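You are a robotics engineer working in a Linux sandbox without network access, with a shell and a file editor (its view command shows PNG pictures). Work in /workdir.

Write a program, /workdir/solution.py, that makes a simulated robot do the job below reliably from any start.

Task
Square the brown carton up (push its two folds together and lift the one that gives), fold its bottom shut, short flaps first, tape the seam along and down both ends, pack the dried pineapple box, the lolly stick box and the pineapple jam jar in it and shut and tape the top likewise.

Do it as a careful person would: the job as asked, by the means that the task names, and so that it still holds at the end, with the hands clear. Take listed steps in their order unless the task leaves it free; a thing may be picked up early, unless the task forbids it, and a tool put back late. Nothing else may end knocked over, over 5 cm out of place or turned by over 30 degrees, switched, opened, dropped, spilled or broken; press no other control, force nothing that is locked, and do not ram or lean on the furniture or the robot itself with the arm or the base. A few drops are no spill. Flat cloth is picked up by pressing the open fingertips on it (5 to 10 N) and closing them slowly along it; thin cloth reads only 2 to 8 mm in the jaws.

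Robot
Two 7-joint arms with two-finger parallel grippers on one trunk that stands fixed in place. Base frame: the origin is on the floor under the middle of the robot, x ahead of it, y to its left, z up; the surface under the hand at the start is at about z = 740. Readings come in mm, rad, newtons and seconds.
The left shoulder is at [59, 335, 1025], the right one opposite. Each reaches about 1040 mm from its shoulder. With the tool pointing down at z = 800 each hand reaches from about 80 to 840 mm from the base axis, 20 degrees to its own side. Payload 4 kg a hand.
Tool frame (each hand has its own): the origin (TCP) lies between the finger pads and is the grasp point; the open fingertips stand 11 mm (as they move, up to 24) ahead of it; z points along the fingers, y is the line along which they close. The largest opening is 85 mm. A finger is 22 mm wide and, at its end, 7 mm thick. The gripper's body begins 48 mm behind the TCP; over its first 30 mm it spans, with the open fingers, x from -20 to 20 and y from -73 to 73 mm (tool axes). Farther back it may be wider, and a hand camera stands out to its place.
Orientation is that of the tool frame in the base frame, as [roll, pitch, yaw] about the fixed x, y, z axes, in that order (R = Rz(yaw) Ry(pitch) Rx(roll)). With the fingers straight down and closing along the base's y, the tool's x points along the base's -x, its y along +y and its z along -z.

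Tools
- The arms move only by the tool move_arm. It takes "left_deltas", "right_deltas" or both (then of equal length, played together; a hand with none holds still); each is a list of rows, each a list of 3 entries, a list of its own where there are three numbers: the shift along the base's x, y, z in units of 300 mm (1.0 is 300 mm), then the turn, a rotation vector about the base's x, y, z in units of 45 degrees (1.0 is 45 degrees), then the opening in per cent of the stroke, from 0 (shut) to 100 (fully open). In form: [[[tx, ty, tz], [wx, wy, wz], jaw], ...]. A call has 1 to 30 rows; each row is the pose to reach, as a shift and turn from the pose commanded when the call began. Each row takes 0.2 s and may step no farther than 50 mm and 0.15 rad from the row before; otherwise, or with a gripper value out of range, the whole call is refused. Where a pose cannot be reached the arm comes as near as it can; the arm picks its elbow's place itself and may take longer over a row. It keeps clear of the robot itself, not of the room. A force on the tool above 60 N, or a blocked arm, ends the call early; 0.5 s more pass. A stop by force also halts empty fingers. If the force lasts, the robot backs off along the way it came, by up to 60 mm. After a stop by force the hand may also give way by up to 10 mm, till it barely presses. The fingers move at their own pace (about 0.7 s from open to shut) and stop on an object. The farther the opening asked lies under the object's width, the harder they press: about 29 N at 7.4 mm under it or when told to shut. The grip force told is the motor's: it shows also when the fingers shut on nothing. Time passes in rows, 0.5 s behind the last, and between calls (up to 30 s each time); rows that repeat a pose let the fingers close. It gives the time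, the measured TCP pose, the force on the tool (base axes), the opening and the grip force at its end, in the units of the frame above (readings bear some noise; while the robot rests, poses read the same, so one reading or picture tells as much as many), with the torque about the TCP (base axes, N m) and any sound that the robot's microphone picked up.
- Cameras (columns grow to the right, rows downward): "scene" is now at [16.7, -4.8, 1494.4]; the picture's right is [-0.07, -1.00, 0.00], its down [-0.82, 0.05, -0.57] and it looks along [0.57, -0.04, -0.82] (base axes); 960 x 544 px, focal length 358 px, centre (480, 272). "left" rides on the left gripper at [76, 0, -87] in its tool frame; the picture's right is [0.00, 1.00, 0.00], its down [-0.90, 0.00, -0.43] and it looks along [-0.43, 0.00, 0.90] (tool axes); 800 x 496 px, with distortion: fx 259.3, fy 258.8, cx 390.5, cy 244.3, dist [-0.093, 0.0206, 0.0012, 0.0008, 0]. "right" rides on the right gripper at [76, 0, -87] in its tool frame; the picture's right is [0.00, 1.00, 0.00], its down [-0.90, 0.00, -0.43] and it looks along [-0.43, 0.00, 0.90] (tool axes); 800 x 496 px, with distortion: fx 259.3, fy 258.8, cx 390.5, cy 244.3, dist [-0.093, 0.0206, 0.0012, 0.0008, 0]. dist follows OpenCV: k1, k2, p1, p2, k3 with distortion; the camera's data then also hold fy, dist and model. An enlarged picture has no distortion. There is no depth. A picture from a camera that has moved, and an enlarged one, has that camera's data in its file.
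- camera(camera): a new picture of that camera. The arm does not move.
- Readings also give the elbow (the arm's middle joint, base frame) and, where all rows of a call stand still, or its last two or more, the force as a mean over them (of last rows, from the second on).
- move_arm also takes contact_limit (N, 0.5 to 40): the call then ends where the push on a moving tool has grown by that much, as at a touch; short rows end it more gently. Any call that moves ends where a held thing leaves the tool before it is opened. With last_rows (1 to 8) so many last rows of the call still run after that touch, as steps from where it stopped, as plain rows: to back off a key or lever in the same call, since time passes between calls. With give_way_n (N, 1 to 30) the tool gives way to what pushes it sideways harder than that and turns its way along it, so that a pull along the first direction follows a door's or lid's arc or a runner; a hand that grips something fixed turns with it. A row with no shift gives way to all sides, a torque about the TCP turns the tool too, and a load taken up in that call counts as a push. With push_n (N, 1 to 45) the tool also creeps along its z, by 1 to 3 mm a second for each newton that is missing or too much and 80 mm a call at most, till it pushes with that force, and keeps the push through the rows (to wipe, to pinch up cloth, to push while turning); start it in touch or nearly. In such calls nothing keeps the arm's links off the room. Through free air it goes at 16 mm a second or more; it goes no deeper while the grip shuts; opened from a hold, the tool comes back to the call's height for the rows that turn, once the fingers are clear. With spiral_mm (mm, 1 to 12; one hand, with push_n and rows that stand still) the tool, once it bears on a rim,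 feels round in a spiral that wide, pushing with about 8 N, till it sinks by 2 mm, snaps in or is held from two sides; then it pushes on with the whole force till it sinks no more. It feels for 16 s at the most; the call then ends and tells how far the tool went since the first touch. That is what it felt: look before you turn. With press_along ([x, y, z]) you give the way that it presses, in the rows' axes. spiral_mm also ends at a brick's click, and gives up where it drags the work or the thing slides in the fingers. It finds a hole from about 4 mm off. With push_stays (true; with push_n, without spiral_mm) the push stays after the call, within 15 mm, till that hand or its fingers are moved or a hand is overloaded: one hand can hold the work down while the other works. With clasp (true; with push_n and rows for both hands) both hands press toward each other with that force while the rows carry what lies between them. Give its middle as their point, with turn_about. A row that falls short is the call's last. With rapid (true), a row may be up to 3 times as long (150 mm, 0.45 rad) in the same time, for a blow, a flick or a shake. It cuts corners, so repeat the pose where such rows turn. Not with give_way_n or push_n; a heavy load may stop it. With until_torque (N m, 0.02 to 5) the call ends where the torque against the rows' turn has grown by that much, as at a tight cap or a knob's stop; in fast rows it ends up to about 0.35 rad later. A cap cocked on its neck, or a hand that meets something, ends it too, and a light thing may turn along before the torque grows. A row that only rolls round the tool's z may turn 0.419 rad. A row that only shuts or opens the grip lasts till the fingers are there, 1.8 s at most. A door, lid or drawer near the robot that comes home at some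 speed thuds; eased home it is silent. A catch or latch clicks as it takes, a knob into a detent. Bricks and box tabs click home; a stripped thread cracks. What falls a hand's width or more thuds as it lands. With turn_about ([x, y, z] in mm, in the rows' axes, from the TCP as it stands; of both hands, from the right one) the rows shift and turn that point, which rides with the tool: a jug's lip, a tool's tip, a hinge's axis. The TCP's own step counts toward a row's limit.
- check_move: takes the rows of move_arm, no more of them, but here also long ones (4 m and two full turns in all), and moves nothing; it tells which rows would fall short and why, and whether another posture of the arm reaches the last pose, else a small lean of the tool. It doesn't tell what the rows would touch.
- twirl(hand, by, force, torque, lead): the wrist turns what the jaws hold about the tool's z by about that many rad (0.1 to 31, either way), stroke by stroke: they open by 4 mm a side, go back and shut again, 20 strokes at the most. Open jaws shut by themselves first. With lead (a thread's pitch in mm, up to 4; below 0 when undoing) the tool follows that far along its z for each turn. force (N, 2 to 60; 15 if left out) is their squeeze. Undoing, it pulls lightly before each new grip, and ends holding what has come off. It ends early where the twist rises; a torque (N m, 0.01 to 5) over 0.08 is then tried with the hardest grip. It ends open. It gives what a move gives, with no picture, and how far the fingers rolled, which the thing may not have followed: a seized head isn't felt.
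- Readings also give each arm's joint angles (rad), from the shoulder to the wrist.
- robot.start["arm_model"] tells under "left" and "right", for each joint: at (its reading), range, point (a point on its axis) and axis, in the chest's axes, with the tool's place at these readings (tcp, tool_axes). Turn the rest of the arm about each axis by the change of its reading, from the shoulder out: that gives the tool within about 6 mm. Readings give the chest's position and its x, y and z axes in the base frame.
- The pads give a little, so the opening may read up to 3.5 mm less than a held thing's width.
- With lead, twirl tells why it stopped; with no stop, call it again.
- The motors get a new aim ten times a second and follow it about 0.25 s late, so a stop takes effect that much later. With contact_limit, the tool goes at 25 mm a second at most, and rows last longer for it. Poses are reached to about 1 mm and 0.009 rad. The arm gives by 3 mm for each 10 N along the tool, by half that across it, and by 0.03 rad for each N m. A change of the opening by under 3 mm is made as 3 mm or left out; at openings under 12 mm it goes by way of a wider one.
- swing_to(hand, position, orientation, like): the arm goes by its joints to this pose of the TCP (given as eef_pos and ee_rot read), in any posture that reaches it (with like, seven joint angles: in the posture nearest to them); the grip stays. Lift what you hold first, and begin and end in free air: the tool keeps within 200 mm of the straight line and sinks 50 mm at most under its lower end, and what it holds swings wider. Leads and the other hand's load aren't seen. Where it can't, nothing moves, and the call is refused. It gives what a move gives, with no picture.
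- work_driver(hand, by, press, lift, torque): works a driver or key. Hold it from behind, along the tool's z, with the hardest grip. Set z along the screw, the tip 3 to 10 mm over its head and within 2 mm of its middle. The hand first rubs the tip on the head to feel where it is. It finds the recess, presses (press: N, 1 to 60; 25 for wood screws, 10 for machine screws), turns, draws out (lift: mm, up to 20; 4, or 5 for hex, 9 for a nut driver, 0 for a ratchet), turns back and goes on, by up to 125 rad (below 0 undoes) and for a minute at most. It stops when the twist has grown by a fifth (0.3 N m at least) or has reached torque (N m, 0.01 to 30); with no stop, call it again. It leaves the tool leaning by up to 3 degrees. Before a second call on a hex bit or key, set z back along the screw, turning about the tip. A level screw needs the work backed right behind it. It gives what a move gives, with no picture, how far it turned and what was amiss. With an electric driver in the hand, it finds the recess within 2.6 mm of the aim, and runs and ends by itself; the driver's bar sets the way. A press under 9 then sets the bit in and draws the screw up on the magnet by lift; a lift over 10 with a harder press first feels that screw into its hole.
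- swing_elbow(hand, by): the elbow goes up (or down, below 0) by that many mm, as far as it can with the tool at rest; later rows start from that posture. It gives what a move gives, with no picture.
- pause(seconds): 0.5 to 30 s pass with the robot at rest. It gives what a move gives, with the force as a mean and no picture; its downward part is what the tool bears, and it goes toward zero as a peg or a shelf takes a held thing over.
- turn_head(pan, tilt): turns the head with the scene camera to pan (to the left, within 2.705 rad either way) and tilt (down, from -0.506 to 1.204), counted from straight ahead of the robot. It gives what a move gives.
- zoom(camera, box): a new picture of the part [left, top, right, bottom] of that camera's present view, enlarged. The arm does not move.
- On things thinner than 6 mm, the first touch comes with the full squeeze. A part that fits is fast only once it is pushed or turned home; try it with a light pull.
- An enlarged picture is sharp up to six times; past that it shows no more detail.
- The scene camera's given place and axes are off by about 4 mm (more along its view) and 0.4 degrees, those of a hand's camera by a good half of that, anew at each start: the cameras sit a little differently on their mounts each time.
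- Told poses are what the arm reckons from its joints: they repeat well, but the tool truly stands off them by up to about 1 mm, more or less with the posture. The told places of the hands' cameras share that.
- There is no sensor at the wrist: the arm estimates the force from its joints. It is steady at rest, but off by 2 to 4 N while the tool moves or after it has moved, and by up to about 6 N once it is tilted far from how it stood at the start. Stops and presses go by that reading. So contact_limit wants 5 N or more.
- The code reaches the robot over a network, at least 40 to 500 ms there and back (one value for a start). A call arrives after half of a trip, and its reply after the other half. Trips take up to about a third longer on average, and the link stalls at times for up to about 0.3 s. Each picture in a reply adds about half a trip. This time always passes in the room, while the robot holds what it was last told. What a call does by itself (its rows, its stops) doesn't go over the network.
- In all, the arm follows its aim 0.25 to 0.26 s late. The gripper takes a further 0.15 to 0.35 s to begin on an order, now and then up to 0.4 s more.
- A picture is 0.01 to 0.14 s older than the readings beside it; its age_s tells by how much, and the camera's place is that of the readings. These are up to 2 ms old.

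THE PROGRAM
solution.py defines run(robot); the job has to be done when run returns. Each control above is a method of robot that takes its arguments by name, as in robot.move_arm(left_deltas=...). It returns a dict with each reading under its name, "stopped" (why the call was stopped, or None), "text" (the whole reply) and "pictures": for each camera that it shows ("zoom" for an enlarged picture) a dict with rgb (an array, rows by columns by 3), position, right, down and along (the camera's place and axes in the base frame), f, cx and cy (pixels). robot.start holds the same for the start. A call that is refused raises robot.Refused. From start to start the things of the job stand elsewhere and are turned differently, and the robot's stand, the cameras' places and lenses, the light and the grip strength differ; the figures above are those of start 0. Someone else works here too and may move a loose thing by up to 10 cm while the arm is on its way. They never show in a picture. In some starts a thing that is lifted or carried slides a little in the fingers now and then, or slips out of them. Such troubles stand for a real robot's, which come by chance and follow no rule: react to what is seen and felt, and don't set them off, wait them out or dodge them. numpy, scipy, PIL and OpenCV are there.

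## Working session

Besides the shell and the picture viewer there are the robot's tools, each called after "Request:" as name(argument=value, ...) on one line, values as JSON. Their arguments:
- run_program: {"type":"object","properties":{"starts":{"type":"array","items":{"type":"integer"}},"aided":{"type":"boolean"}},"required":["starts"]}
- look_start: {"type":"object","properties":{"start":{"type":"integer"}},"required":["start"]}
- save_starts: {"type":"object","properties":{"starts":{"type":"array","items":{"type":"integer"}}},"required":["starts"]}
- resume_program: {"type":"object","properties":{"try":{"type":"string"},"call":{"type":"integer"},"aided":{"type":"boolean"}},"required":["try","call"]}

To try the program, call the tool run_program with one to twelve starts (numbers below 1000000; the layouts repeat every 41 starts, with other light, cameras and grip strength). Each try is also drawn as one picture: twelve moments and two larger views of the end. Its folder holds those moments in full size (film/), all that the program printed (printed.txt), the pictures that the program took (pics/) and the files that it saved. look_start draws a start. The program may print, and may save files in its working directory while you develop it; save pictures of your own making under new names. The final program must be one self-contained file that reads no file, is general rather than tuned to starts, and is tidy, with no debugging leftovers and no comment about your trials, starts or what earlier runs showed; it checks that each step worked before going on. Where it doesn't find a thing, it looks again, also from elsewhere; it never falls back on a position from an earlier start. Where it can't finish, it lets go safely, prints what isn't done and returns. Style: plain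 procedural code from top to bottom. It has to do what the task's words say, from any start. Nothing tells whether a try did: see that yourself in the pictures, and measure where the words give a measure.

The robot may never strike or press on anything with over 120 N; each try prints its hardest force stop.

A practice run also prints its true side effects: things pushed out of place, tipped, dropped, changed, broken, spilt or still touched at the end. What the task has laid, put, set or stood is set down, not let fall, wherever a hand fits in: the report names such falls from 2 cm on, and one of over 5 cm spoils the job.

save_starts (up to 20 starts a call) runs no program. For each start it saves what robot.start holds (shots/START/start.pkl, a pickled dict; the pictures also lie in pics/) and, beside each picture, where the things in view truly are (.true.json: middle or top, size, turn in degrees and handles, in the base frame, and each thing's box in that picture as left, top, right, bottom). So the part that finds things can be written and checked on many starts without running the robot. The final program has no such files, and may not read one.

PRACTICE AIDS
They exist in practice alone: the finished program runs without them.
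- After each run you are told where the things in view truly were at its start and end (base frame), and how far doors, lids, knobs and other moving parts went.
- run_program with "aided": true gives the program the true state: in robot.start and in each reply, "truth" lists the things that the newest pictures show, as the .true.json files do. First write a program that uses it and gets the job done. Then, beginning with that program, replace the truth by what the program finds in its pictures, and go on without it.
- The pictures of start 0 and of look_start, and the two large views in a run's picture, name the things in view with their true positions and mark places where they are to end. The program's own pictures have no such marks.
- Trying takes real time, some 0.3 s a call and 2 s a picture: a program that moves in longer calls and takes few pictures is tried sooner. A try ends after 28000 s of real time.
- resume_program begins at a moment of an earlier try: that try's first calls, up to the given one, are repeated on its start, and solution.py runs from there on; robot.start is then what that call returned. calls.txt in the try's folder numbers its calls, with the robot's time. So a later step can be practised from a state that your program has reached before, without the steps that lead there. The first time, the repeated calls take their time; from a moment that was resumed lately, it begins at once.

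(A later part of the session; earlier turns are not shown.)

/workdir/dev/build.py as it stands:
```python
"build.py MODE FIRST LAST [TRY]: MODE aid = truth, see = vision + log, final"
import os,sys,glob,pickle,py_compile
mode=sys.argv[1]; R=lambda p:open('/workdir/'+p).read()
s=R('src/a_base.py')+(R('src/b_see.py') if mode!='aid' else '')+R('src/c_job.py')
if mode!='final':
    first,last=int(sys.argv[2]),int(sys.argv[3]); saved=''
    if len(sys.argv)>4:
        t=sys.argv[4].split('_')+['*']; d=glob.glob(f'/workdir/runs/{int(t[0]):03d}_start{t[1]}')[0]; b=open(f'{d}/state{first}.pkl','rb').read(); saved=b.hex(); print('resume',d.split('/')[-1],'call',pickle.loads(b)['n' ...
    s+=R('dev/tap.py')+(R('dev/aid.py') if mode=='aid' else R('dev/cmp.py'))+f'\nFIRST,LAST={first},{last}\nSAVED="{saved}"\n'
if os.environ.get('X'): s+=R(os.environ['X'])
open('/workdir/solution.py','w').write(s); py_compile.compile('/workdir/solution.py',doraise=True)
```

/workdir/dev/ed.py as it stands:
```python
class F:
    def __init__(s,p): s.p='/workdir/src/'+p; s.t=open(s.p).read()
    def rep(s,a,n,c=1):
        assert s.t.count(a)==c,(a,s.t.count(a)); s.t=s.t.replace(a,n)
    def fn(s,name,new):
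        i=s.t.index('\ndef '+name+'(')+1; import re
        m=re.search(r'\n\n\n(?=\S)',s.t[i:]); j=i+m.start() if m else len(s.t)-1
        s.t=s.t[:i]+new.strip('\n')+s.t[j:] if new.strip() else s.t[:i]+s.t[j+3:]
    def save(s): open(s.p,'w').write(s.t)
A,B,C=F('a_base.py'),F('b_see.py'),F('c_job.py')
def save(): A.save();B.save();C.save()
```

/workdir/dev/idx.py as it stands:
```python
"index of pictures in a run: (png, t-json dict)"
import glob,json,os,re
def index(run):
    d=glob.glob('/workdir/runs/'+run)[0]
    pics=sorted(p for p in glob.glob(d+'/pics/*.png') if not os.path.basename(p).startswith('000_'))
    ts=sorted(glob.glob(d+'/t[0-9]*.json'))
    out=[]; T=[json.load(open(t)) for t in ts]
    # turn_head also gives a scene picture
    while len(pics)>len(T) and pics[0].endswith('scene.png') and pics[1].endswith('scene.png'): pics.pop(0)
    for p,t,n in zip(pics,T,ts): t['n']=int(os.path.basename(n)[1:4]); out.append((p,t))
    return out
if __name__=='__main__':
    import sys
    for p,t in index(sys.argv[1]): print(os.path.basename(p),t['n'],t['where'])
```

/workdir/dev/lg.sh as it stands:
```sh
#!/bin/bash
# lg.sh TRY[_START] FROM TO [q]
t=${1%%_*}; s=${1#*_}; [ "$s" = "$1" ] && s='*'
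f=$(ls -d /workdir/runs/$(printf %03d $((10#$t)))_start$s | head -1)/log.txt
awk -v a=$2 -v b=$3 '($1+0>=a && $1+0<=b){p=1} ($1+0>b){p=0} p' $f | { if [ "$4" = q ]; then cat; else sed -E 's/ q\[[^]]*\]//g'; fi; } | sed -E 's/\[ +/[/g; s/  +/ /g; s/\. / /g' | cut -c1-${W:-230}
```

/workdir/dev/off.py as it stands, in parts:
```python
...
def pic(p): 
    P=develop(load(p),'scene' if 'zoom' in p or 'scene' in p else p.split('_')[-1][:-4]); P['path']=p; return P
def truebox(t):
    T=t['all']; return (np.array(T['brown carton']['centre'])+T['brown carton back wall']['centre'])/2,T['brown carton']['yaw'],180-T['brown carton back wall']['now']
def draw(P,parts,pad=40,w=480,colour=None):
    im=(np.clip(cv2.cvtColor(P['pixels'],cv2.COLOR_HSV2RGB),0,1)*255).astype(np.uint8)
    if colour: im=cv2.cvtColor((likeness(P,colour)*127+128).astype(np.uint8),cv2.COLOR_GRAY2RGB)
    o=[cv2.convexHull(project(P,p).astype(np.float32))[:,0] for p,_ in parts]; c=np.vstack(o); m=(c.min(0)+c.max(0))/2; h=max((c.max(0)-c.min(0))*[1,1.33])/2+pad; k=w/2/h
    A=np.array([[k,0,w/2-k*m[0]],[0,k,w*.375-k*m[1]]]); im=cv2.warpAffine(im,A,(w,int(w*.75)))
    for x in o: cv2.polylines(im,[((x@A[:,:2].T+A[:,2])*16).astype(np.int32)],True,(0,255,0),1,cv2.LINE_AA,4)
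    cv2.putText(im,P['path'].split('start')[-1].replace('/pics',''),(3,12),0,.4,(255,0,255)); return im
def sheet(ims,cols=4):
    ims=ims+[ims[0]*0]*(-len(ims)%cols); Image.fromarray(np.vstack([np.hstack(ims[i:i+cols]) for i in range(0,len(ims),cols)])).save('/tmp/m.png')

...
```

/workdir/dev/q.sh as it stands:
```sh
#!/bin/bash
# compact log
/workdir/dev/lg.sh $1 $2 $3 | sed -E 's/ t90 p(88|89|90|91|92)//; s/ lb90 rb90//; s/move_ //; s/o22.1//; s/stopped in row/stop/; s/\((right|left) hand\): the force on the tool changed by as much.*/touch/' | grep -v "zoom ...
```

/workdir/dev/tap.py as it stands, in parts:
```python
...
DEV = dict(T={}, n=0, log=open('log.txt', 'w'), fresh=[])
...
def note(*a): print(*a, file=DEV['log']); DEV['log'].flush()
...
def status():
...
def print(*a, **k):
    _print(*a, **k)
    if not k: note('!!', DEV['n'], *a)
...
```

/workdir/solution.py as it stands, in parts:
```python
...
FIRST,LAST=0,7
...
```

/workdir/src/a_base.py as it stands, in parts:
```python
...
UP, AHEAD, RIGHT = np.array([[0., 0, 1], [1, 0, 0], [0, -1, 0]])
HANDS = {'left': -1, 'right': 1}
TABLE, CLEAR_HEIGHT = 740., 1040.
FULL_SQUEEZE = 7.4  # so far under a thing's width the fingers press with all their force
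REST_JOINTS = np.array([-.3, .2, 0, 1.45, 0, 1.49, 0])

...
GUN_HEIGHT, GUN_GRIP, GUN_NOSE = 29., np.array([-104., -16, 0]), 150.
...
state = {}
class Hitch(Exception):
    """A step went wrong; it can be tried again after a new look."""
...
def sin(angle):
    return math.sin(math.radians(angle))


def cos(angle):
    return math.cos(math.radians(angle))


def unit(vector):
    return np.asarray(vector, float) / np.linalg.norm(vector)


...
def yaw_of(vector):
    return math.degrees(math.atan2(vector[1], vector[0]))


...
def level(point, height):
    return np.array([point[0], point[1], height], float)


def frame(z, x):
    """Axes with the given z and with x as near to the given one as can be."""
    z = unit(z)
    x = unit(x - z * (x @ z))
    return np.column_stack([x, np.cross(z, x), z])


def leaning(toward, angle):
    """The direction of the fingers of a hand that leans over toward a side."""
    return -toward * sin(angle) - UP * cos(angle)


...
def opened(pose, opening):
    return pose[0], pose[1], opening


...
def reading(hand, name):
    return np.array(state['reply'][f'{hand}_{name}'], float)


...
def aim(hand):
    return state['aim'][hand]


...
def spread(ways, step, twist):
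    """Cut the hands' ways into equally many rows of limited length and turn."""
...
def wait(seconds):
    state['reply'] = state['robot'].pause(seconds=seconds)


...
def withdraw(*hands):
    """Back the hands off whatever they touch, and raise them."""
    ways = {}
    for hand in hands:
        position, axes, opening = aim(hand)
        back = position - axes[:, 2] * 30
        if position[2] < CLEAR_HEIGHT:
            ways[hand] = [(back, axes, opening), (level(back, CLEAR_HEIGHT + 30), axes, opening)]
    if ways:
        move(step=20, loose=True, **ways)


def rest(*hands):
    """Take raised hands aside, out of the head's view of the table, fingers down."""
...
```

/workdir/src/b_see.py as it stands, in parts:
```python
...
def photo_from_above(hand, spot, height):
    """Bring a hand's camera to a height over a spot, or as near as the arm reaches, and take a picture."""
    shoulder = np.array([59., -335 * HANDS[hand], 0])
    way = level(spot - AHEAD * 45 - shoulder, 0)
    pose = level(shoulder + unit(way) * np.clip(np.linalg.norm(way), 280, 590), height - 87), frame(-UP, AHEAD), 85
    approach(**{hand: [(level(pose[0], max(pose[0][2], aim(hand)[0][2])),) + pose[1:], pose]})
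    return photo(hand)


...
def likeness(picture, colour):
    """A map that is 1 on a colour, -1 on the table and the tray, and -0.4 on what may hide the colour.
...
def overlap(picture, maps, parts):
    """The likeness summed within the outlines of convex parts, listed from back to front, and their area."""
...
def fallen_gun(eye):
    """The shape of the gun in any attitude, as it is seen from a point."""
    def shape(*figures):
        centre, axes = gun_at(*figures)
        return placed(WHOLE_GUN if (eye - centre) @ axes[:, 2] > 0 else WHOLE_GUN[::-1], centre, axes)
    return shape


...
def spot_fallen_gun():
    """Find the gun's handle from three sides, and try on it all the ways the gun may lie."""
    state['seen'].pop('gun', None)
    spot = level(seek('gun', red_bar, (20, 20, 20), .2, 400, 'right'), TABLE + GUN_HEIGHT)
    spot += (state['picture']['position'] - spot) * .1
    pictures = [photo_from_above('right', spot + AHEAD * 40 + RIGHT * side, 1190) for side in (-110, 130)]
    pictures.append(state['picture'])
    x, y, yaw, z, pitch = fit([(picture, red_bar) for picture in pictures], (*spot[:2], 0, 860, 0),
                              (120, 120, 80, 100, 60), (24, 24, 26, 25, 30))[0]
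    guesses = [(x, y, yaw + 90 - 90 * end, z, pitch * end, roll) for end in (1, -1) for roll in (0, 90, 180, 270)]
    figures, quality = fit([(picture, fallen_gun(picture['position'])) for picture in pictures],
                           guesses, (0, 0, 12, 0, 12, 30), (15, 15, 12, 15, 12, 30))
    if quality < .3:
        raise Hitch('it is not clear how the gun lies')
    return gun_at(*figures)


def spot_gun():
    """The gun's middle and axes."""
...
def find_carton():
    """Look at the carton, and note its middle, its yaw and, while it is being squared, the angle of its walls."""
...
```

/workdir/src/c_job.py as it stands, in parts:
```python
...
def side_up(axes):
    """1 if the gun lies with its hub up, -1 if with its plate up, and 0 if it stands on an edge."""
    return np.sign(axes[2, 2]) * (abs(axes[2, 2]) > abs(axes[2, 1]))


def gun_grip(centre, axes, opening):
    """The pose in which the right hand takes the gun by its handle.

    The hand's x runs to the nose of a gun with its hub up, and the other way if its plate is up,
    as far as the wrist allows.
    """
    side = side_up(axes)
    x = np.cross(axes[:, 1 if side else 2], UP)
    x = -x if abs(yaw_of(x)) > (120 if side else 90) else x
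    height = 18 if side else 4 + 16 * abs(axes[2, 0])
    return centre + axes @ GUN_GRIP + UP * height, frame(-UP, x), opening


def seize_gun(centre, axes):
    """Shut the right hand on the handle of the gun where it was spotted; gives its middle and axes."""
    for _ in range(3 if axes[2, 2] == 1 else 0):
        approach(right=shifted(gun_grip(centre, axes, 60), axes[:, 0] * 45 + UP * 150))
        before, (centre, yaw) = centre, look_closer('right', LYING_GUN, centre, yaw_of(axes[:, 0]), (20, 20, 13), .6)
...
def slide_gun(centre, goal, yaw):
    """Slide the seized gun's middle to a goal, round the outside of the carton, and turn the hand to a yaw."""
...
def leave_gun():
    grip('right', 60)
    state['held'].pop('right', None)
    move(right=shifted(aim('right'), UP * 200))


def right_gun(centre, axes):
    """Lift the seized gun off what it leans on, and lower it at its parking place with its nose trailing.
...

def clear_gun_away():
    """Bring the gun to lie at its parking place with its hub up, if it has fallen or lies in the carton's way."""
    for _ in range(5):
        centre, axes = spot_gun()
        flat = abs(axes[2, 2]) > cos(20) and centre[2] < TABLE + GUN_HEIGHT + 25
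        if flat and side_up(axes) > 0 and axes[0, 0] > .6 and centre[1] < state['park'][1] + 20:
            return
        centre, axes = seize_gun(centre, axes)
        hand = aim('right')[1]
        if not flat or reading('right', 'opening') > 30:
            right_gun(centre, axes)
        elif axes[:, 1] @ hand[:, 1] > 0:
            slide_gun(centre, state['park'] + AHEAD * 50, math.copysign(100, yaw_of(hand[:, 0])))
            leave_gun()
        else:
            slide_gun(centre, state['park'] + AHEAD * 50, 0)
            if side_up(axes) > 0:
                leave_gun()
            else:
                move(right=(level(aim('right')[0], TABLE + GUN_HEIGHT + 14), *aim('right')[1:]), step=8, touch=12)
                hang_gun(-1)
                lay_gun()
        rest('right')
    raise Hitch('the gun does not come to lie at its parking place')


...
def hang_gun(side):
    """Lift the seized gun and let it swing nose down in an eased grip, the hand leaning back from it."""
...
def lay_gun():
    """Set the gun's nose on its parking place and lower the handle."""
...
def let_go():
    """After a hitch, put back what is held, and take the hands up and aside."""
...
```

Request:
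run_program(starts=[101,103], aided=true)

```text
start 101: the program ran to its end; ended at 1028 s after 427 calls; force stops 0; side effects: none; picture: runs/058_start101/film.png
truly, at the start (base frame, mm): brown carton middle [406.0, -38.0, 742.0], turned -105.0 degrees; dried pineapple box middle [376.0, 261.0, 764.0], turned 9.0 degrees; brown carton inside top [366.0, -27.0, 823.0], turned -105.0 degrees; lolly stick box middle [389.0, 177.0, 759.0], turned 9.0 degrees; pineapple jam jar middle [364.0, 340.0, 774.0], turned 9.0 degrees; brown carton back top flap middle [450.0, -216.0, 751.0], turned to 0.0 degrees (shut 90.0, open 0.0); brown carton front top flap middle [492.0, -61.0, 742.0], turned to 0.0 degrees (shut 90.0, open 0.0); brown carton left top flap middle [496.0, -31.0, 748.0], turned to 0.0 degrees (shut 90.0, open 0.0); brown carton back wall middle [364.0, -192.0, 751.0], turned to 178.0 degrees (shut 90.0, open 0.0); brown carton left wall middle [414.0, -9.0, 748.0], turned to 2.0 degrees (shut 90.0, open 0.0); carton leaflet middle [760.0, -52.0, 873.0], turned -98.0 degrees; brown carton back bottom flap middle [279.0, -169.0, 751.0], turned to 0.0 degrees (shut 90.0, open 0.0); teal goods tray middle [377.0, 256.0, 745.0], turned 9.0 degrees; brown carton front bottom flap middle [321.0, -15.0, 742.0], turned to 0.0 degrees (shut 90.0, open 0.0); brown carton left bottom flap middle [332.0, 13.0, 748.0], turned to 0.0 degrees (shut 90.0, open 0.0); red tape gun middle [440.0, -447.0, 769.0], turned 17.0 degrees
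truly, at the end (base frame, mm): brown carton middle [512.0, -202.0, 869.0], turned 90.0 degrees; dried pineapple box middle [376.0, 261.0, 764.0], turned 9.0 degrees; brown carton inside top [431.0, -202.0, 911.0], turned 90.0 degrees; lolly stick box middle [389.0, 177.0, 759.0], turned 9.0 degrees; pineapple jam jar middle [364.0, 340.0, 774.0], turned 9.0 degrees; brown carton left bottom flap middle [432.0, -270.0, 913.0], turned to 89.9 degrees (shut 90.0, open 0.0); brown carton left wall middle [431.0, -311.0, 869.0], turned to 87.8 degrees (shut 90.0, open 0.0); brown carton front bottom flap middle [472.0, -202.0, 917.0], turned to 90.2 degrees (shut 90.0, open 0.0); brown carton back bottom flap middle [390.0, -196.0, 917.0], turned to 90.2 degrees (shut 90.0, open 0.0); brown carton left top flap middle [431.0, -311.0, 784.0], turned to -0.0 degrees (shut 90.0, open 0.0); brown carton back wall middle [349.0, -196.0, 869.0], turned to 92.2 degrees (shut 90.0, open 0.0); red tape gun middle [446.0, -628.0, 767.0], turned 92.0 degrees; brown carton right bottom flap middle [429.0, -128.0, 913.0], turned to 89.9 degrees (shut 90.0, open 0.0); brown carton front top flap middle [512.0, -202.0, 780.0], turned to 1.1 degrees (shut 90.0, open 0.0); teal goods tray middle [377.0, 256.0, 745.0], turned 9.0 degrees; brown carton back top flap middle [349.0, -196.0, 780.0], turned to -0.4 degrees (shut 90.0, open 0.0)
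truly, parts that move: brown carton back top flap turns from 90 (shut) to 0 (open) degrees: 0 at the start, -0.4 to 2.6 on the way, -0.4 at the end; brown carton front top flap turns from 90 (shut) to 0 (open) degrees: 0 at the start, -1.2 to 1.5 on the way, 1.1 at the end; brown carton left top flap turns from 90 (shut) to 0 (open) degrees: 0 at the start, 0 to 0 on the way, -0 at the end; brown carton back wall turns from 90 (shut) to 0 (open) degrees: 178 at the start, 49.8 to 178 on the way, 92.2 at the end; brown carton left wall turns from 90 (shut) to 0 (open) degrees: 2 at the start, 2 to 130.2 on the way, 87.8 at the end; brown carton back bottom flap turns from 90 (shut) to 0 (open) degrees: 0 at the start, 0 to 90.3 on the way, 90.2 at the end; brown carton front bottom flap turns from 90 (shut) to 0 (open) degrees: 0 at the start, 0 to 90.4 on the way, 90.2 at the end; brown carton left bottom flap turns from 90 (shut) to 0 (open) degrees: 0 at the start, 0 to 94.1 on the way, 89.9 at the end
While trying to tape the bottom to one end: dropped on purpose
While trying to tape the bottom to one end: dropped on purpose
While trying to tape the bottom to one end: dropped on purpose
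While trying to tape the bottom to the other end: dropped on purpose
While trying to tape the bottom to the other end: it is not clear how the gun lies
While trying to tape the bottom to the other end: it is not clear how the gun lies
While trying to tape the bottom to the other end: it is not clear how the gun lies
While trying to tape the bottom to the other end: it is not clear how the gun lies
While trying to tape the bottom to the other end: it is not clear how the gun lies
While trying to tape the bottom to the other end: it is not clear how the gun lies
While trying to tape the bottom to the other end: it is not clear how the gun lies
GAVE UP 7 426 C[ 430.5 -199.   869. ] y90 t90 p88 bb90 fb90 lb90 rb90

start 103: the program ran to its end; ended at 533 s after 239 calls; force stops 0; side effects: none; picture: runs/058_start103/film.png
truly, at the start (base frame, mm): brown carton middle [432.0, -72.0, 742.0], turned -110.0 degrees; dried pineapple box middle [363.0, 201.0, 764.0], turned 104.0 degrees; brown carton inside top [392.0, -57.0, 823.0], turned -110.0 degrees; lolly stick box middle [445.0, 221.0, 759.0], turned 104.0 degrees; pineapple jam jar middle [285.0, 182.0, 774.0], turned 104.0 degrees; brown carton back top flap middle [460.0, -253.0, 751.0], turned to 0.0 degrees (shut 90.0, open 0.0); brown carton back wall middle [376.0, -222.0, 751.0], turned to 178.0 degrees (shut 90.0, open 0.0); brown carton front top flap middle [515.0, -103.0, 742.0], turned to 0.0 degrees (shut 90.0, open 0.0); brown carton left top flap middle [522.0, -73.0, 748.0], turned to 0.0 degrees (shut 90.0, open 0.0); brown carton left wall middle [442.0, -43.0, 748.0], turned to 2.0 degrees (shut 90.0, open 0.0); brown carton back bottom flap middle [293.0, -191.0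, 751.0], turned to 0.0 degrees (shut 90.0, open 0.0); carton leaflet middle [766.0, -71.0, 873.0], turned -104.0 degrees; teal goods tray middle [367.0, 202.0, 745.0], turned 104.0 degrees; brown carton front bottom flap middle [348.0, -41.0, 742.0], turned to 0.0 degrees (shut 90.0, open 0.0); brown carton left bottom flap middle [362.0, -14.0, 748.0], turned to 0.0 degrees (shut 90.0, open 0.0); red tape gun middle [387.0, -520.0, 769.0], turned 9.0 degrees
truly, at the end (base frame, mm): brown carton middle [352.0, -173.0, 869.0], turned -89.0 degrees; dried pineapple box middle [363.0, 201.0, 764.0], turned 104.0 degrees; brown carton inside top [433.0, -171.0, 911.0], turned -89.0 degrees; lolly stick box middle [445.0, 221.0, 759.0], turned 104.0 degrees; pineapple jam jar middle [285.0, 182.0, 774.0], turned 104.0 degrees; brown carton right bottom flap middle [436.0, -244.0, 913.0], turned to 90.0 degrees (shut 90.0, open 0.0); brown carton right wall middle [437.0, -285.0, 869.0], turned to 88.4 degrees (shut 90.0, open 0.0); brown carton back bottom flap middle [475.0, -174.0, 917.0], turned to 90.3 degrees (shut 90.0, open 0.0); brown carton front bottom flap middle [392.0, -172.0, 917.0], turned to 90.3 degrees (shut 90.0, open 0.0); red tape gun middle [296.0, -445.0, 769.0], turned -26.0 degrees; brown carton right top flap middle [436.0, -285.0, 784.0], turned to 0.0 degrees (shut 90.0, open 0.0); brown carton back wall middle [515.0, -173.0, 869.0], turned to 91.6 degrees (shut 90.0, open 0.0); brown carton left bottom flap middle [431.0, -102.0, 913.0], turned to 90.0 degrees (shut 90.0, open 0.0); brown carton back top flap middle [516.0, -173.0, 780.0], turned to -0.3 degrees (shut 90.0, open 0.0); brown carton front top flap middle [353.0, -173.0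, 780.0], turned to 1.4 degrees (shut 90.0, open 0.0); teal goods tray middle [367.0, 202.0, 745.0], turned 104.0 degrees
truly, parts that move: brown carton back top flap turns from 90 (shut) to 0 (open) degrees: 0 at the start, -0.3 to 2.7 on the way, -0.3 at the end; brown carton back wall turns from 90 (shut) to 0 (open) degrees: 178 at the start, 49.5 to 178 on the way, 91.6 at the end; brown carton front top flap turns from 90 (shut) to 0 (open) degrees: 0 at the start, -1.1 to 1.4 on the way, 1.4 at the end; brown carton left top flap turns from 90 (shut) to 0 (open) degrees: 0 at the start, 0 to 0 on the way, -0 at the end; brown carton left wall turns from 90 (shut) to 0 (open) degrees: 2 at the start, 2 to 130.5 on the way, 88.4 at the end; brown carton back bottom flap turns from 90 (shut) to 0 (open) degrees: 0 at the start, 0 to 90.3 on the way, 90.3 at the end; brown carton front bottom flap turns from 90 (shut) to 0 (open) degrees: 0 at the start, 0 to 90.4 on the way, 90.3 at the end; brown carton left bottom flap turns from 90 (shut) to 0 (open) degrees: 0 at the start, 0 to 93.7 on the way, 90 at the end
While trying to tape the bottom to one end: dropped on purpose
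While trying to tape the bottom to one end: dropped on purpose
While trying to tape the bottom to one end: out of reach
While trying to tape the bottom to one end: out of reach
While trying to tape the bottom to one end: out of reach
While trying to tape the bottom to one end: out of reach
While trying to tape the bottom to one end: out of reach
While trying to tape the bottom to one end: out of reach
GAVE UP 5 238 C[ 433.5 -173.   869. ] y-89 t90 p88 bb90 fb90 lb90 rb90
```

```bash
cd /workdir && dev/q.sh 058_101 90 345 'DROP|!!|FIT.*gun|right_gun|seize_gun|slide_gun' | awk '!/FIT (look_closer|hang|spot_gun anywhere)/' | cut -c1-165 | head -60; echo; dev/q.sh 058_103 85 190 'DROP|!!|FIT.*gun|right_gun|seize_gun|slide_gun' | tail -14
```

```text
92 FIT clear_gun_away spot_gun [497.7 -597.9 0.7] q0.98 err[-0.3 1.1 0.7]
94 FIT tape_half spot_gun [497.6 -598 0.6] q0.98 err[-0.4 1 0.6]
95 t243 seize_gun:714 G[498 -599 769] y0 t0 C[432.5 -203 869 ] y-89 |r [439 -615 936] F[1 0 1] o60.0/0
96 FIT seize_gun look_closer [496.3 -598.5 0.6] q0.99 err[-1.7 0.5 0.6]
97 t246 seize_gun:720 G[498 -599 769] y0 t0 C[432.5 -203 869 ] y-89 |r [393 -616 857] F[1 1 0] o60.0/0
98 t249 seize_gun:721 G[498 -599 769] y0 t0 C[432.5 -203 869 ] y-89 |r [392 -616 786] F[0 2 1] o60.0/0
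99 t251 seize_gun:723 G[498 -598 769] y0 t0 C[432.5 -203 869 ] y-89 |r [392 -616 787] F[1 2 1] /24
100 t253 slide_gun:736 G[452 -598 769] y0 t0 C[432.5 -203 869 ] y-89 |r [346 -616 786] F[0 2 -1] /24
118 DROP ['carry_out', 'tape_half'] [426.6 -258.4 1199.2]
!! 118 While trying to tape the bottom to one end: dropped on purpose
135 FIT clear_gun_away spot_gun [438.4 -600.5 0.4] q0.99 err[-0.6 0.5 0.4]
147 FIT tape_half spot_gun [438.6 -600.3 0.5] q0.98 err[-0.4 0.7 0.5]
148 t355 seize_gun:714 G[439 -601 769] y0 t0 C[428 -199 869.] y-89 |r [380 -616 936] F[-1 1 0] o60.7/0
149 FIT seize_gun look_closer [436.8 -601 0.5] q0.85 err[-2.2 0 0.5]
150 t358 seize_gun:720 G[439 -601 769] y0 t0 C[428 -199 869.] y-89 |r [333 -617 856] F[1 0 0] o60.7/0
151 t361 seize_gun:721 G[439 -601 769] y0 t0 C[428 -199 869.] y-89 |r [333 -617 786] F[0 2 1] o60.7/0
152 t363 seize_gun:723 G[439 -600 769] y0 t0 C[428 -199 869.] y-89 |r [333 -617 786] F[0 3 1] /23
153 t364 slide_gun:736 G[452 -599 769] y0 t0 C[428 -199 869.] y-89 |r [346 -616 786] F[1 0 0] /24
171 DROP ['carry_out', 'tape_half'] [421.1 -217.2 1197.4]
!! 171 While trying to tape the bottom to one end: dropped on purpose
187 FIT clear_gun_away spot_gun [435.8 -598.9 0.9] q0.98 err[-1.2 0.1 0.9]
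189 FIT tape_half spot_gun [436.1 -598.6 1.1] q0.98 err[-0.9 0.4 1.1]
190 t443 seize_gun:714 G[437 -599 769] y0 t0 C[429.5 -188 869 ] y-88 |r [377 -616 938] F[0 -1 1] o60.7/0
191 FIT seize_gun look_closer [434.2 -599.2 0.9] q0.99 err[-2.8 -0.2 0.9]
192 t446 seize_gun:720 G[437 -599 769] y0 t0 C[429.5 -188 869 ] y-88 |r [330 -617 857] F[-1 1 1] o60.7/0
193 t449 seize_gun:721 G[437 -599 769] y0 t0 C[429.5 -188 869 ] y-88 |r [330 -618 787] F[0 2 2] o60.7/0
194 t451 seize_gun:723 G[436 -598 769] y1 t0 C[429.5 -188 869 ] y-88 |r [330 -618 787] F[0 2 0] /24
195 t452 slide_gun:736 G[452 -599 769] y0 t0 C[429.5 -188 869 ] y-88 |r [346 -617 787] F[1 0 2] /24
214 DROP ['carry_out', 'tape_half'] [431.8 -477 1155.4]
!! 214 While trying to tape the bottom to one end: dropped on purpose
219 FIT clear_gun_away spot_gun [397.7 -464 10.1] q-0.03 err[95.7 26 13.1]
221 FIT clear_gun_away spot_gun [301.9 -489.3 -2.1] q0.83 err[-0.1 0.7 0.9]
222 t513 seize_gun:714 G[302 -490 769] y-3 t0 C[429 -172.5 869 ] y-88 |r [243 -503 936] F[0 1 -1] o59.6/0
223 FIT seize_gun look_closer [300.4 -490.2 -2.5] q0.95 err[-1.6 -0.2 0.5]
224 t515 seize_gun:720 G[302 -490 769] y-3 t0 C[429 -172.5 869 ] y-88 |r [196 -502 857] F[1 0 1] o59.6/0
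225 t520 seize_gun:721 G[302 -490 769] y-3 t0 C[429 -172.5 869 ] y-88 |r [198 -503 788] F[0 2 2] o59.6/0
226 t522 seize_gun:723 G[302 -490 769] y-3 t0 C[429 -172.5 869 ] y-88 |r [198 -503 788] F[0 1 2] /24
227 t527 slide_gun:736 G[500 -599 769] y0 t0 C[429 -172.5 869 ] y-88 |r [397 -616 787] F[-1 2 0] /24
233 FIT clear_gun_away spot_gun [499.6 -598.3 0.8] q0.98 err[-0.4 0.7 0.8]
245 FIT tape_half spot_gun [499.5 -598.5 0.5] q0.98 err[-0.5 0.5 0.5]
246 t563 seize_gun:714 G[500 -599 769] y0 t0 C[429.5 -199 869 ] y-89 |r [440 -616 937] F[1 0 -2] o60.0/0
247 FIT seize_gun look_closer [497.6 -598.8 0.7] q0.99 err[-2.4 0.2 0.7]
248 t566 seize_gun:720 G[500 -599 769] y0 t0 C[429.5 -199 869 ] y-89 |r [394 -616 857] F[0 0 0] o60.0/0
249 t570 seize_gun:721 G[500 -599 769] y0 t0 C[429.5 -199 869 ] y-89 |r [394 -616 787] F[0 1 0] o60.0/0
250 t571 seize_gun:723 G[500 -598 769] y1 t0 C[429.5 -199 869 ] y-89 |r [394 -616 787] F[0 3 2] /24
251 t574 slide_gun:736 G[452 -599 769] y0 t0 C[429.5 -199 869 ] y-89 |r [345 -616 786] F[0 -2 2] /24
307 FIT clear_gun_away spot_gun [436.9 -598.3 0.4] q0.98 err[-1.1 0.7 0.4]
309 FIT tape_half spot_gun [436.7 -598.3 0.3] q0.98 err[-1.3 0.7 0.3]
310 t727 seize_gun:714 G[438 -599 769] y0 t0 C[430.5 -199 869 ] y90 |r [378 -614 937] F[0 2 1] o60.5/0
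311 FIT seize_gun look_closer [435.4 -598.8 0.4] q0.98 err[-2.6 0.2 0.4]
312 t731 seize_gun:720 G[438 -599 769] y0 t0 C[430.5 -199 869 ] y90 |r [331 -616 858] F[2 1 0] o60.5/0
313 t734 seize_gun:721 G[438 -599 769] y0 t0 C[430.5 -199 869 ] y90 |r [331 -615 788] F[1 1 0] o60.5/0
314 t736 seize_gun:723 G[438 -598 769] y0 t0 C[430.5 -199 869 ] y90 |r [331 -616 788] F[1 0 1] /24
315 t738 slide_gun:736 G[452 -599 769] y0 t0 C[430.5 -199 869 ] y90 |r [346 -616 788] F[-1 1 0] /23
320 DROP ['tape_half', 'hang_gun'] [503.5 -616 978.8]
!! 320 While trying to tape the bottom to the other end: dropped on purpose
325 FIT clear_gun_away spot_gun [384.1 -497.4 12.2] q-0.01 err[1.1 -3.4 -22.8]
327 FIT clear_gun_away spot_gun [358.4 -458.4 35.1] q0.22 err[-23.6 34.6 0.1]
328 FIT spot_fallen_gun anywhere [297.9 -524.4 -146.6] q0.94 err[-84.1 -30.4 -1.6]
329 FIT spot_gun spot_fallen_gun [292.3 -524.7 -145.9] q0.95 err[-89.7 -30.7 -0.9]

149 t354 seize_gun:721 G[436 -600 769] y0 t0 C[433 -186.5 869 ] y-88 |r [332 -613 788] F[-2 0 -2] o59.6/0
150 t356 seize_gun:723 G[436 -596 769] y0 t0 C[433 -186.5 869 ] y-88 |r [331 -613 788] F[-1 0 2] /21
151 t359 slide_gun:736 G[450 -597 769] y0 t0 C[433 -186.5 869 ] y-88 |r [346 -614 788] F[-2 0 -1] /21
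156 FIT hang_gun measure_hang [106.1 -126.5 -5.5] q0.89 err[1 0.9 -1.9]
160 FIT hang_gun measure_hang [114.6 -125.8 -8.6] q0.85 err[0.5 0.2 -1.5]
178 DROP ['carry_out', 'tape_half'] [435.5 -520.4 1171.9]
!! 178 While trying to tape the bottom to one end: dropped on purpose
184 FIT clear_gun_away spot_gun [400.7 -460.1 -11.4] q-0.05 err[104.7 -15.1 14.6]
185 FIT spot_gun anywhere [297.8 -445.7 -24.5] q0.96 err[1.8 -0.7 1.5]
186 FIT clear_gun_away spot_gun [296.8 -447.2 -25.2] q0.99 err[0.8 -2.2 0.8]
187 t438 seize_gun:714 G[296 -445 769] y-26 t0 C[433.5 -173 869 ] y-89 |r [238 -437 937] F[0 1 -1] o60.5/0
188 FIT seize_gun look_closer [295.7 -443.3 -26 ] q1.00 err[-0.3 1.7 -0 ]
189 t441 seize_gun:720 G[296 -445 769] y-26 t0 C[433.5 -173 869 ] y-89 |r [197 -412 895] F[-1 0 0] o60.5/0 right hand out of reach, approached as far as the arm can: row 
!! 189 While trying to tape the bottom to one end: out of reach
```

```bash
cd /workdir && dev/q.sh 058_101 329 362 'DROP|!!|FIT.*gun|right_gun|seize_gun|slide_gun' | cut -c1-175 | head -24; ls runs/058_start101/pics | tail -5; python3 dev/idx.py 058_start101 | tail -5; sed -n 1,60p dev/k2.py
```

```text
329 FIT spot_gun spot_fallen_gun [292.3 -524.7 -145.9] q0.95 err[-89.7 -30.7 -0.9]
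333 FIT spot_gun spot_fallen_gun [290.6 -531.8 34.7 764.6 2.4] q0.82 err[-2.4 -1.8 0.7 3.6 2.4]
333 FIT spot_gun spot_fallen_gun [297.7 -527.6 34.2 763.1 3.5 179.3] q0.24 err[4.7 2.4 0.2 2.1 3.5 5.3]
!! 333 While trying to tape the bottom to the other end: it is not clear how the gun lies
337 FIT clear_gun_away spot_gun [291.1 -495.7 -157.3] q-0.06 err[-83.9 -6.7 -11.3]
338 FIT spot_gun anywhere [352.3 -453.5 34.4] q0.18 err[-22.7 34.5 1.4]
339 FIT clear_gun_away spot_gun [352.6 -453.1 33.4] q0.25 err[-21.4 35.9 0.4]
340 FIT spot_fallen_gun anywhere [285.1 -516.8 -148.1] q0.92 err[-88.9 -28.8 -1.1]
341 FIT spot_gun spot_fallen_gun [283.6 -518.5 -148.8] q0.96 err[-90.4 -30.5 -1.8]
345 FIT spot_gun spot_fallen_gun [282.6 -523.4 33.4 764.3 4.2] q0.84 err[-1.4 -1.4 0.4 3.3 4.2]
345 FIT spot_gun spot_fallen_gun [288.8 -519.8 32.7 764.5 3.6 180.6] q0.22 err[4.8 2.2 -0.3 3.5 3.6 4.6]
!! 345 While trying to tape the bottom to the other end: it is not clear how the gun lies
349 FIT clear_gun_away spot_gun [281.3 -486.9 -158.9] q-0.07 err[-84.7 -5.9 -10.9]
350 FIT spot_gun anywhere [348.6 -448.8 31.4] q0.23 err[-18.4 34.2 -0.6]
351 FIT clear_gun_away spot_gun [343.7 -445.6 32.2] q0.22 err[-22.3 35.4 0.2]
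352 FIT spot_fallen_gun anywhere [275 -511.1 -149.7] q0.94 err[-90 -31.1 -1.7]
353 FIT spot_gun spot_fallen_gun [274.6 -509.6 -149.9] q0.96 err[-91.4 -27.6 -1.9]
357 FIT spot_gun spot_fallen_gun [273.2 -513.5 31.7 766.7 3.7] q0.84 err[-2.8 1.5 -0.3 5.7 3.7]
357 FIT spot_gun spot_fallen_gun [278.8 -510 31.7 765.4 3.9 179.4] q0.36 err[2.8 5 -0.3 4.4 3.9 3.4]
358 t839 seize_gun:720 G[359 -475 768] y31 t174 C[430.5 -199 869 ] y90 |r [266 -518 852] F[1 2 1] o60.0/0
359 t843 seize_gun:721 G[359 -476 767] y31 t176 C[430.5 -199 869 ] y90 |r [266 -518 782] F[1 0 0] o60.0/0
360 t845 seize_gun:723 G[360 -479 768] y32 t177 C[430.5 -199 869 ] y90 |r [265 -518 783] F[0 2 0] /24
361 t852 slide_gun:736 G[501 -601 768] y63 t177 C[430.5 -199 869 ] y90 |r [440 -683 782] F[0 1 0] /24
362 t855 slide_gun:736 G[503 -601 768] y100 t177 C[430.5 -199 869 ] y90 |r [503 -704 782] F[2 1 1] /23
470_right.png
472_right.json
472_right.png
475_scene.json
475_scene.png
467_scene.png 419 ['spot_fallen_gun:546', 'seek:529']
468_zoom.png 420 ['spot_fallen_gun:546', 'seek:530']
470_right.png 422 ['spot_gun:565', 'spot_fallen_gun:548']
472_right.png 424 ['spot_gun:565', 'spot_fallen_gun:548']
475_scene.png 427 []
LIM=np.array([3.054,2.199,3.054,2.531,3.054,2.042,3.054])
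SH={'left':np.array([60,335,1024.7]),'right':np.array([60,-335,1024.7])}
SGN={'left':np.array([-1,1,1,1,1,1,1]),'right':np.array([1,1,-1,1,-1,1,-1])}
def postures(h,p,R,sw=np.radians(np.arange(-100,101,5)),flip=1):
    "joint angles for each swivel of the elbow (0 = highest, + = to the robot's left)"
    W=p-R[:,2]*309.5-SH[h]; d=np.linalg.norm(W); a=W/d; L1,L2=420.8,314.3
    cs_=np.clip((L1*L1+d*d-L2*L2)/(2*L1*d),-1,1); n1=unit(Z-a*a[2]); n2=np.cross(n1,a)
    U=a*cs_+math.sqrt(1-cs_**2)*(np.cos(sw)[:,None]*n1+np.sin(sw)[:,None]*n2); E=U*L1
    F=W-E; F/=np.linalg.norm(F,axis=1)[:,None]
    Y=np.cross(np.cos(sw)[:,None]*n1+np.sin(sw)[:,None]*n2,a)
    a1=np.arctan2(U[:,1],U[:,0]); a2=np.arccos(U[:,2]); y1=np.stack([-np.sin(a1),np.cos(a1),0*a1],1)
    dot=lambda A,B:(A*B).sum(-1)
    a3=np.arctan2(dot(np.cross(y1,Y),U),dot(y1,Y)); a4=np.arccos(np.clip(dot(U,F),-1,1))
    z=R[:,2]; Y2=np.cross(F,z)*flip; Y2/=np.linalg.norm(Y2,axis=1)[:,None]
    a5=np.arctan2(dot(np.cross(Y,Y2),F),dot(Y,Y2)); a6=flip*np.arccos(np.clip(F@z,-1,1)); a7=np.arctan2(np.cross(Y2,-R[:,1])@z,Y2@-R[:,1])
    q=np.stack([a1,a2,a3,a4,a5,a6,a7],1)*SGN[h]
    return q,np.minimum((LIM-abs(q)).min(1),(728-d)/100),E+SH[h],d
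def feas(h,p,R,flip=1):
    sw=np.arange(-100,101,5); q,m,E,d=postures(h,p,R,flip=flip); k=m.argmax(); ok=sw[m>0.03]
    return f"d{d:.0f} m{m[k]:.2f} sw{(ok.min(),ok.max()) if len(ok) else None} q@{sw[k]} {np.round(q[k],1).tolist()}".replace('np.int64','')
```

```bash
cd /workdir && cat > /tmp/t4.py <<'EOF'
exec(open('/workdir/dev/off.py').read())
I=index('058_start101'); ims=[]
for p,t in I:
    if t['n'] in (329,331,333):
        c,y,a=truebox(t); state.update(carton=dict(roll=90,shut=1,flaps=90,angle=90,centre=c),seen={'carton':np.array([c[0],c[1],y,90])},held={})
        P=pic(p); sh=fallen_gun(P['position'])(297.7,-527.6,34.2,763.1,3.5,179.3)
        ims+=[draw(P,sh,w=380),draw(P,sh,w=380,colour='orange'),draw(P,sh,w=380,colour='red')]
        print(p[-14:],[ (col,overlap(P,{c:likeness(P,c) for c in('red','orange')},[(q,c if q is pts else None) for q,c in sh])) for pts,col in sh if col])
sheet(ims,3)
EOF
python3 /tmp/t4.py
```

```text
s/376_zoom.png [('red', array([0., 0.])), ('orange', array([2694.7, 5223. ])), ('orange', array([ -75.1, 1138. ])), ('red', array([5011.6, 6602. ])), ('red', array([614.4, 859. ]))]
/378_right.png [('red', array([0., 0.])), ('orange', array([-5763.6,  5790. ])), ('orange', array([-937.,  937.])), ('red', array([2487.2, 3503. ])), ('red', array([-1902.5,  2513. ]))]
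/380_right.png [('red', array([0., 0.])), ('orange', array([-2152.6,  8139. ])), ('orange', array([-91.,  91.])), ('red', array([5323.7, 5419. ])), ('red', array([2728.9, 3682. ]))]
```

View /tmp/m.png

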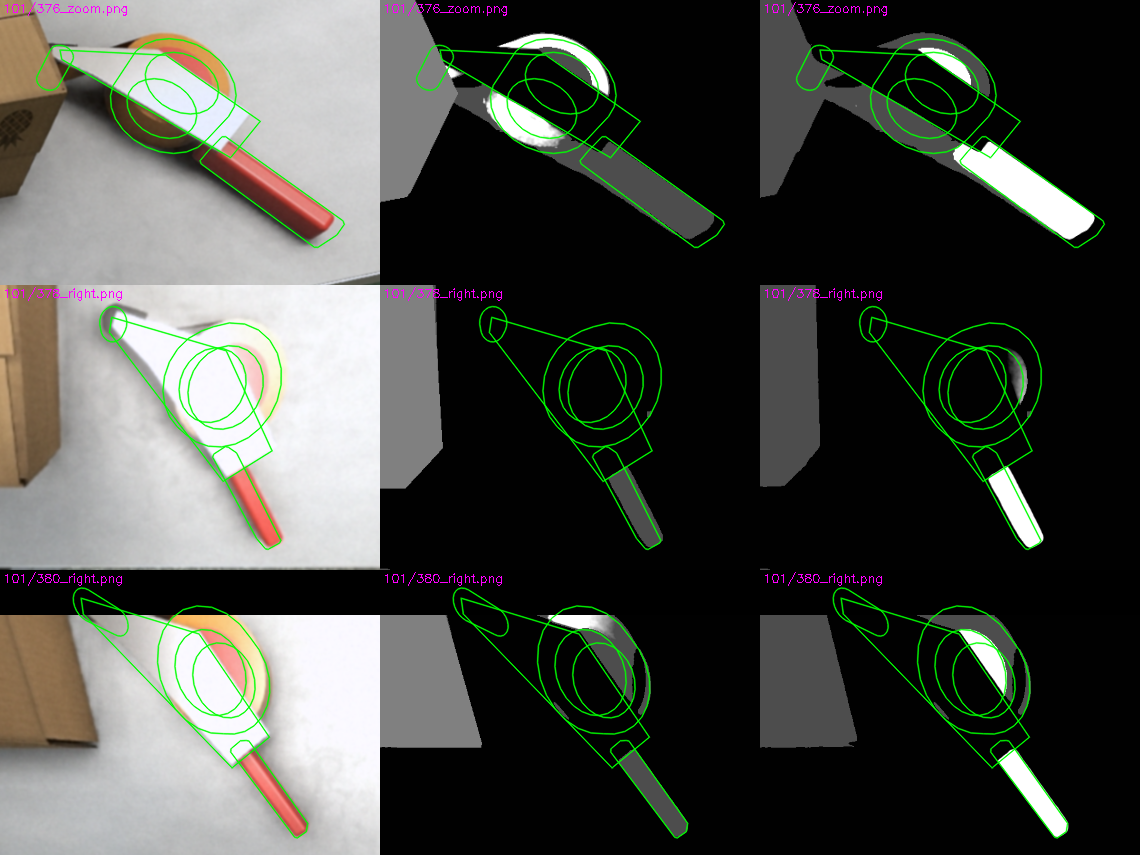

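```bash
cd /workdir && cat > /tmp/e.py <<'EOF'
exec(open('/workdir/dev/ed.py').read())
A.rep('''REST_JOINTS =''','''SHOULDERS = {hand: np.array([59., -335 * side, 0]) for hand, side in HANDS.items()}
HAND_LENGTH = 310.  # from the wrist to the TCP
REST_JOINTS =''')
A.rep('''        back = position - axes[:, 2] * 30
''','''        back = position + (UP - axes[:, 2]) * 22
''')
B.rep('''    shoulder = np.array([59., -335 * HANDS[hand], 0])
    way = level(spot - AHEAD * 45 - shoulder, 0)
    pose = level(shoulder + unit(way) * np.clip(np.linalg.norm(way), 280, 590), height - 87), frame(-UP, AHEAD), 85
''','''    way = level(spot - AHEAD * 45 - SHOULDERS[hand], 0)
    way *= np.clip(np.linalg.norm(way), 280, 590) / np.linalg.norm(way)
    pose = level(SHOULDERS[hand] + way, height - 87), frame(-UP, AHEAD), 85
''')
B.rep("spot + AHEAD * 40 + RIGHT * side, 1190)","spot + AHEAD * 110 + RIGHT * side, 1190)")
B.rep('''    if quality < .3:
        raise Hitch('it is not clear''','''    if quality < .1:
        raise Hitch('it is not clear''')
C.fn('gun_grip','''
def gun_grip(centre, axes, opening):
    """The pose in which the right hand takes the gun by its handle.

    The hand's x runs to the nose of a gun with its hub up, and the other way if its plate is up,
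    as far as the wrist allows. Close to the shoulder the hand leans, so that its wrist stands far enough out.
    """
    side = side_up(axes)
    x = unit(np.cross(axes[:, 1 if side else 2], UP))
    x = -x if abs(yaw_of(x)) > (120 if side else 90) else x
    spot = centre + axes @ GUN_GRIP + UP * (18 if side else 4 + 16 * abs(axes[2, 0]))

    def room(lean):
        return min(np.linalg.norm(level(spot + x * HAND_LENGTH * sin(lean) - SHOULDERS['right'], 0)), 250)

    return spot, frame(leaning(x, max((0, 12, -12, 24, -24, -36), key=room)), x), opening
''')
C.fn('clear_gun_away','''
def clear_gun_away():
    """Bring the gun to lie at its parking place with its hub up, if it has fallen or lies in the carton's way."""
    for _ in range(6):
        centre, axes = spot_gun()
        flat = abs(axes[2, 2]) > cos(20) and centre[2] < TABLE + GUN_HEIGHT + 25
        if flat and side_up(axes) > 0 and axes[0, 0] > .6 and centre[1] < state['park'][1] + 20:
            return
        centre, axes = seize_gun(centre, axes)
        hand = aim('right')[1]
        backward = axes[:, 1] @ hand[:, 1] > 0
        if not flat or reading('right', 'opening') > 30:
            right_gun(centre, axes)
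        elif side_up(axes) > 0 or backward or hand[2, 2] > -cos(6):
            slide_gun(centre, state['park'] + AHEAD * 50, math.copysign(100, yaw_of(hand[:, 0])) * backward)
            leave_gun()
        else:
            slide_gun(centre, state['park'] + AHEAD * 50, 0)
            move(right=(level(aim('right')[0], TABLE + GUN_HEIGHT + 14), *aim('right')[1:]), step=8, touch=12)
            hang_gun(-1)
            lay_gun()
        rest('right')
    raise Hitch('the gun does not come to lie at its parking place')
''')
save()
EOF
python3 /tmp/e.py && cat > dev/x.py <<'EOF'

# ---- deliberate drops of the gun, to practise the recovery
import random
_move = move
DROP = dict(left=0, at=None, rng=random.Random(SEED))
def move(left=None, right=None, step=40, **k):
    k['step'] = step; names = [f.name for f in traceback.extract_stack()]
    if DROP['left'] and right is not None and 'right' in state['held'] and 'tape_half' in names and 'clear_gun_away' not in names and k.get('holding') and not k.get('touch') and left is None and step > 10:
        rows = spread({'right': right if isinstance(right, list) else [right]}, step, k.get('twist', 7.5))['right']
        if DROP['at'] is None: DROP['at'] = DROP['rng'].randint(10, 135)
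        if DROP['at'] <= len(rows):
            _move(right=rows[:max(DROP['at'], 1)], **k); DROP['at'] = None; DROP['left'] -= 1
            _move(right=opened(aim('right'), 45)); wait(1); _move(right=opened(aim('right'), 0)); note(DEV['n'], 'DROP', names[-2], aim('right')[0], reading('right', 'opening'))
            raise Hitch('dropped on purpose')
        DROP['at'] -= len(rows)
    return _move(left, right, **k)
_carry = carry_out
def carry_out(task, step, *a):
    if step is not tape_half: return _carry(task, step, *a)
    state['doubts'] = 0
    for i in range(NDROP):
        DROP['left'] = 1
        try: step(); note('NO DROP'); DROP['at'] = None
        except Hitch as h: note('!!', DEV['n'], h)
        DROP['left'] = 0
        try: let_go()
        except Hitch as h: note('!!', DEV['n'], 'let_go', h); let_go()
        if not _carry('recover', lambda: (find_carton(), clear_gun_away())): return False
        note(DEV['n'], 'RECOVERED', status())
    return True
EOF
cat > dev/drop.sh <<'EOF'
#!/bin/bash
# drop.sh SEED NDROP FIRST LAST [TRY]
cd /workdir; (echo; echo "SEED,NDROP=$1,$2"; cat ${XF:-dev/x.py}) > /tmp/xx.py; cp /tmp/xx.py dev/xx.py; X=dev/xx.py python3 dev/build.py see $3 $4 $5
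EOF
chmod +x dev/drop.sh; dev/drop.sh 1 12 7 7 058_101
```

```text
resume 058_start101 call 305
```

Request:
resume_program(try="058_start101", call=305, aided=true)

```text
start 101: the program ran to its end; ended at 2647 s after 822 calls; force stops 7, the hardest at 87 N; side effects: none; picture: runs/059_start101/film.png
truly, at the start (base frame, mm): brown carton middle [406.0, -38.0, 742.0], turned -105.0 degrees; dried pineapple box middle [376.0, 261.0, 764.0], turned 9.0 degrees; brown carton inside top [366.0, -27.0, 823.0], turned -105.0 degrees; lolly stick box middle [389.0, 177.0, 759.0], turned 9.0 degrees; pineapple jam jar middle [364.0, 340.0, 774.0], turned 9.0 degrees; brown carton back top flap middle [450.0, -216.0, 751.0], turned to 0.0 degrees (shut 90.0, open 0.0); brown carton front top flap middle [492.0, -61.0, 742.0], turned to 0.0 degrees (shut 90.0, open 0.0); brown carton left top flap middle [496.0, -31.0, 748.0], turned to 0.0 degrees (shut 90.0, open 0.0); brown carton back wall middle [364.0, -192.0, 751.0], turned to 178.0 degrees (shut 90.0, open 0.0); brown carton left wall middle [414.0, -9.0, 748.0], turned to 2.0 degrees (shut 90.0, open 0.0); carton leaflet middle [760.0, -52.0, 873.0], turned -98.0 degrees; brown carton back bottom flap middle [279.0, -169.0, 751.0], turned to 0.0 degrees (shut 90.0, open 0.0); teal goods tray middle [377.0, 256.0, 745.0], turned 9.0 degrees; brown carton front bottom flap middle [321.0, -15.0, 742.0], turned to 0.0 degrees (shut 90.0, open 0.0); brown carton left bottom flap middle [332.0, 13.0, 748.0], turned to 0.0 degrees (shut 90.0, open 0.0); red tape gun middle [440.0, -447.0, 769.0], turned 17.0 degrees
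truly, at the end (base frame, mm): brown carton middle [514.0, -189.0, 869.0], turned 92.0 degrees; dried pineapple box middle [376.0, 261.0, 764.0], turned 9.0 degrees; brown carton inside top [433.0, -192.0, 911.0], turned 92.0 degrees; lolly stick box middle [389.0, 177.0, 759.0], turned 9.0 degrees; pineapple jam jar middle [364.0, 340.0, 774.0], turned 9.0 degrees; brown carton left bottom flap middle [437.0, -260.0, 913.0], turned to 90.0 degrees (shut 90.0, open 0.0); brown carton left wall middle [437.0, -301.0, 869.0], turned to 88.0 degrees (shut 90.0, open 0.0); brown carton front bottom flap middle [474.0, -190.0, 917.0], turned to 90.3 degrees (shut 90.0, open 0.0); brown carton back bottom flap middle [391.0, -188.0, 917.0], turned to 90.3 degrees (shut 90.0, open 0.0); brown carton left top flap middle [437.0, -301.0, 784.0], turned to -0.0 degrees (shut 90.0, open 0.0); brown carton back wall middle [351.0, -190.0, 869.0], turned to 92.0 degrees (shut 90.0, open 0.0); red tape gun middle [436.0, -598.0, 769.0], turned 0.0 degrees; brown carton right bottom flap middle [428.0, -118.0, 913.0], turned to 90.0 degrees (shut 90.0, open 0.0); teal goods tray middle [377.0, 256.0, 745.0], turned 9.0 degrees; brown carton front top flap middle [511.0, -189.0, 780.0], turned to 4.9 degrees (shut 90.0, open 0.0); brown carton back top flap middle [349.0, -190.0, 780.0], turned to -2.9 degrees (shut 90.0, open 0.0)
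truly, parts that move: brown carton back top flap turns from 90 (shut) to 0 (open) degrees: 0 at the start, -5.2 to 3.4 on the way, -2.9 at the end; brown carton front top flap turns from 90 (shut) to 0 (open) degrees: 0 at the start, -1.6 to 7.2 on the way, 4.9 at the end; brown carton left top flap turns from 90 (shut) to 0 (open) degrees: 0 at the start, 0 to 0 on the way, -0 at the end; brown carton back wall turns from 90 (shut) to 0 (open) degrees: 178 at the start, 49.8 to 178 on the way, 92 at the end; brown carton left wall turns from 90 (shut) to 0 (open) degrees: 2 at the start, 2 to 130.2 on the way, 88 at the end; brown carton back bottom flap turns from 90 (shut) to 0 (open) degrees: 0 at the start, 0 to 90.3 on the way, 90.3 at the end; brown carton front bottom flap turns from 90 (shut) to 0 (open) degrees: 0 at the start, 0 to 90.4 on the way, 90.3 at the end; brown carton left bottom flap turns from 90 (shut) to 0 (open) degrees: 0 at the start, 0 to 93.5 on the way, 90 at the end
While trying to recover: stopped in row 14 (right hand): the force on the tool passed its limit at 62 N (the readings are from after the stop)
While trying to recover: stopped in row 14 (right hand): the force on the tool passed its limit at 60 N (the readings are from after the stop)
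While trying to recover: stopped in row 1 (right hand): the force on the tool passed its limit at 73 N (the readings are from after the stop)
While trying to recover: stopped in row 14 (right hand): the force on the tool passed its limit at 60 N (the readings are from after the stop)
While trying to recover: stopped in row 1 (right hand): the force on the tool passed its limit at 76 N (the readings are from after the stop)
While trying to recover: stopped in row 1 (right hand): the force on the tool passed its limit at 87 N (the readings are from after the stop)
While trying to recover: it is not clear how the gun lies
== end 1127 2647.0 C[ 432.5 -189.5  869. ] y92 t90 p88 bb90 bt-3 fb90 ft5 lb90 rb90
```

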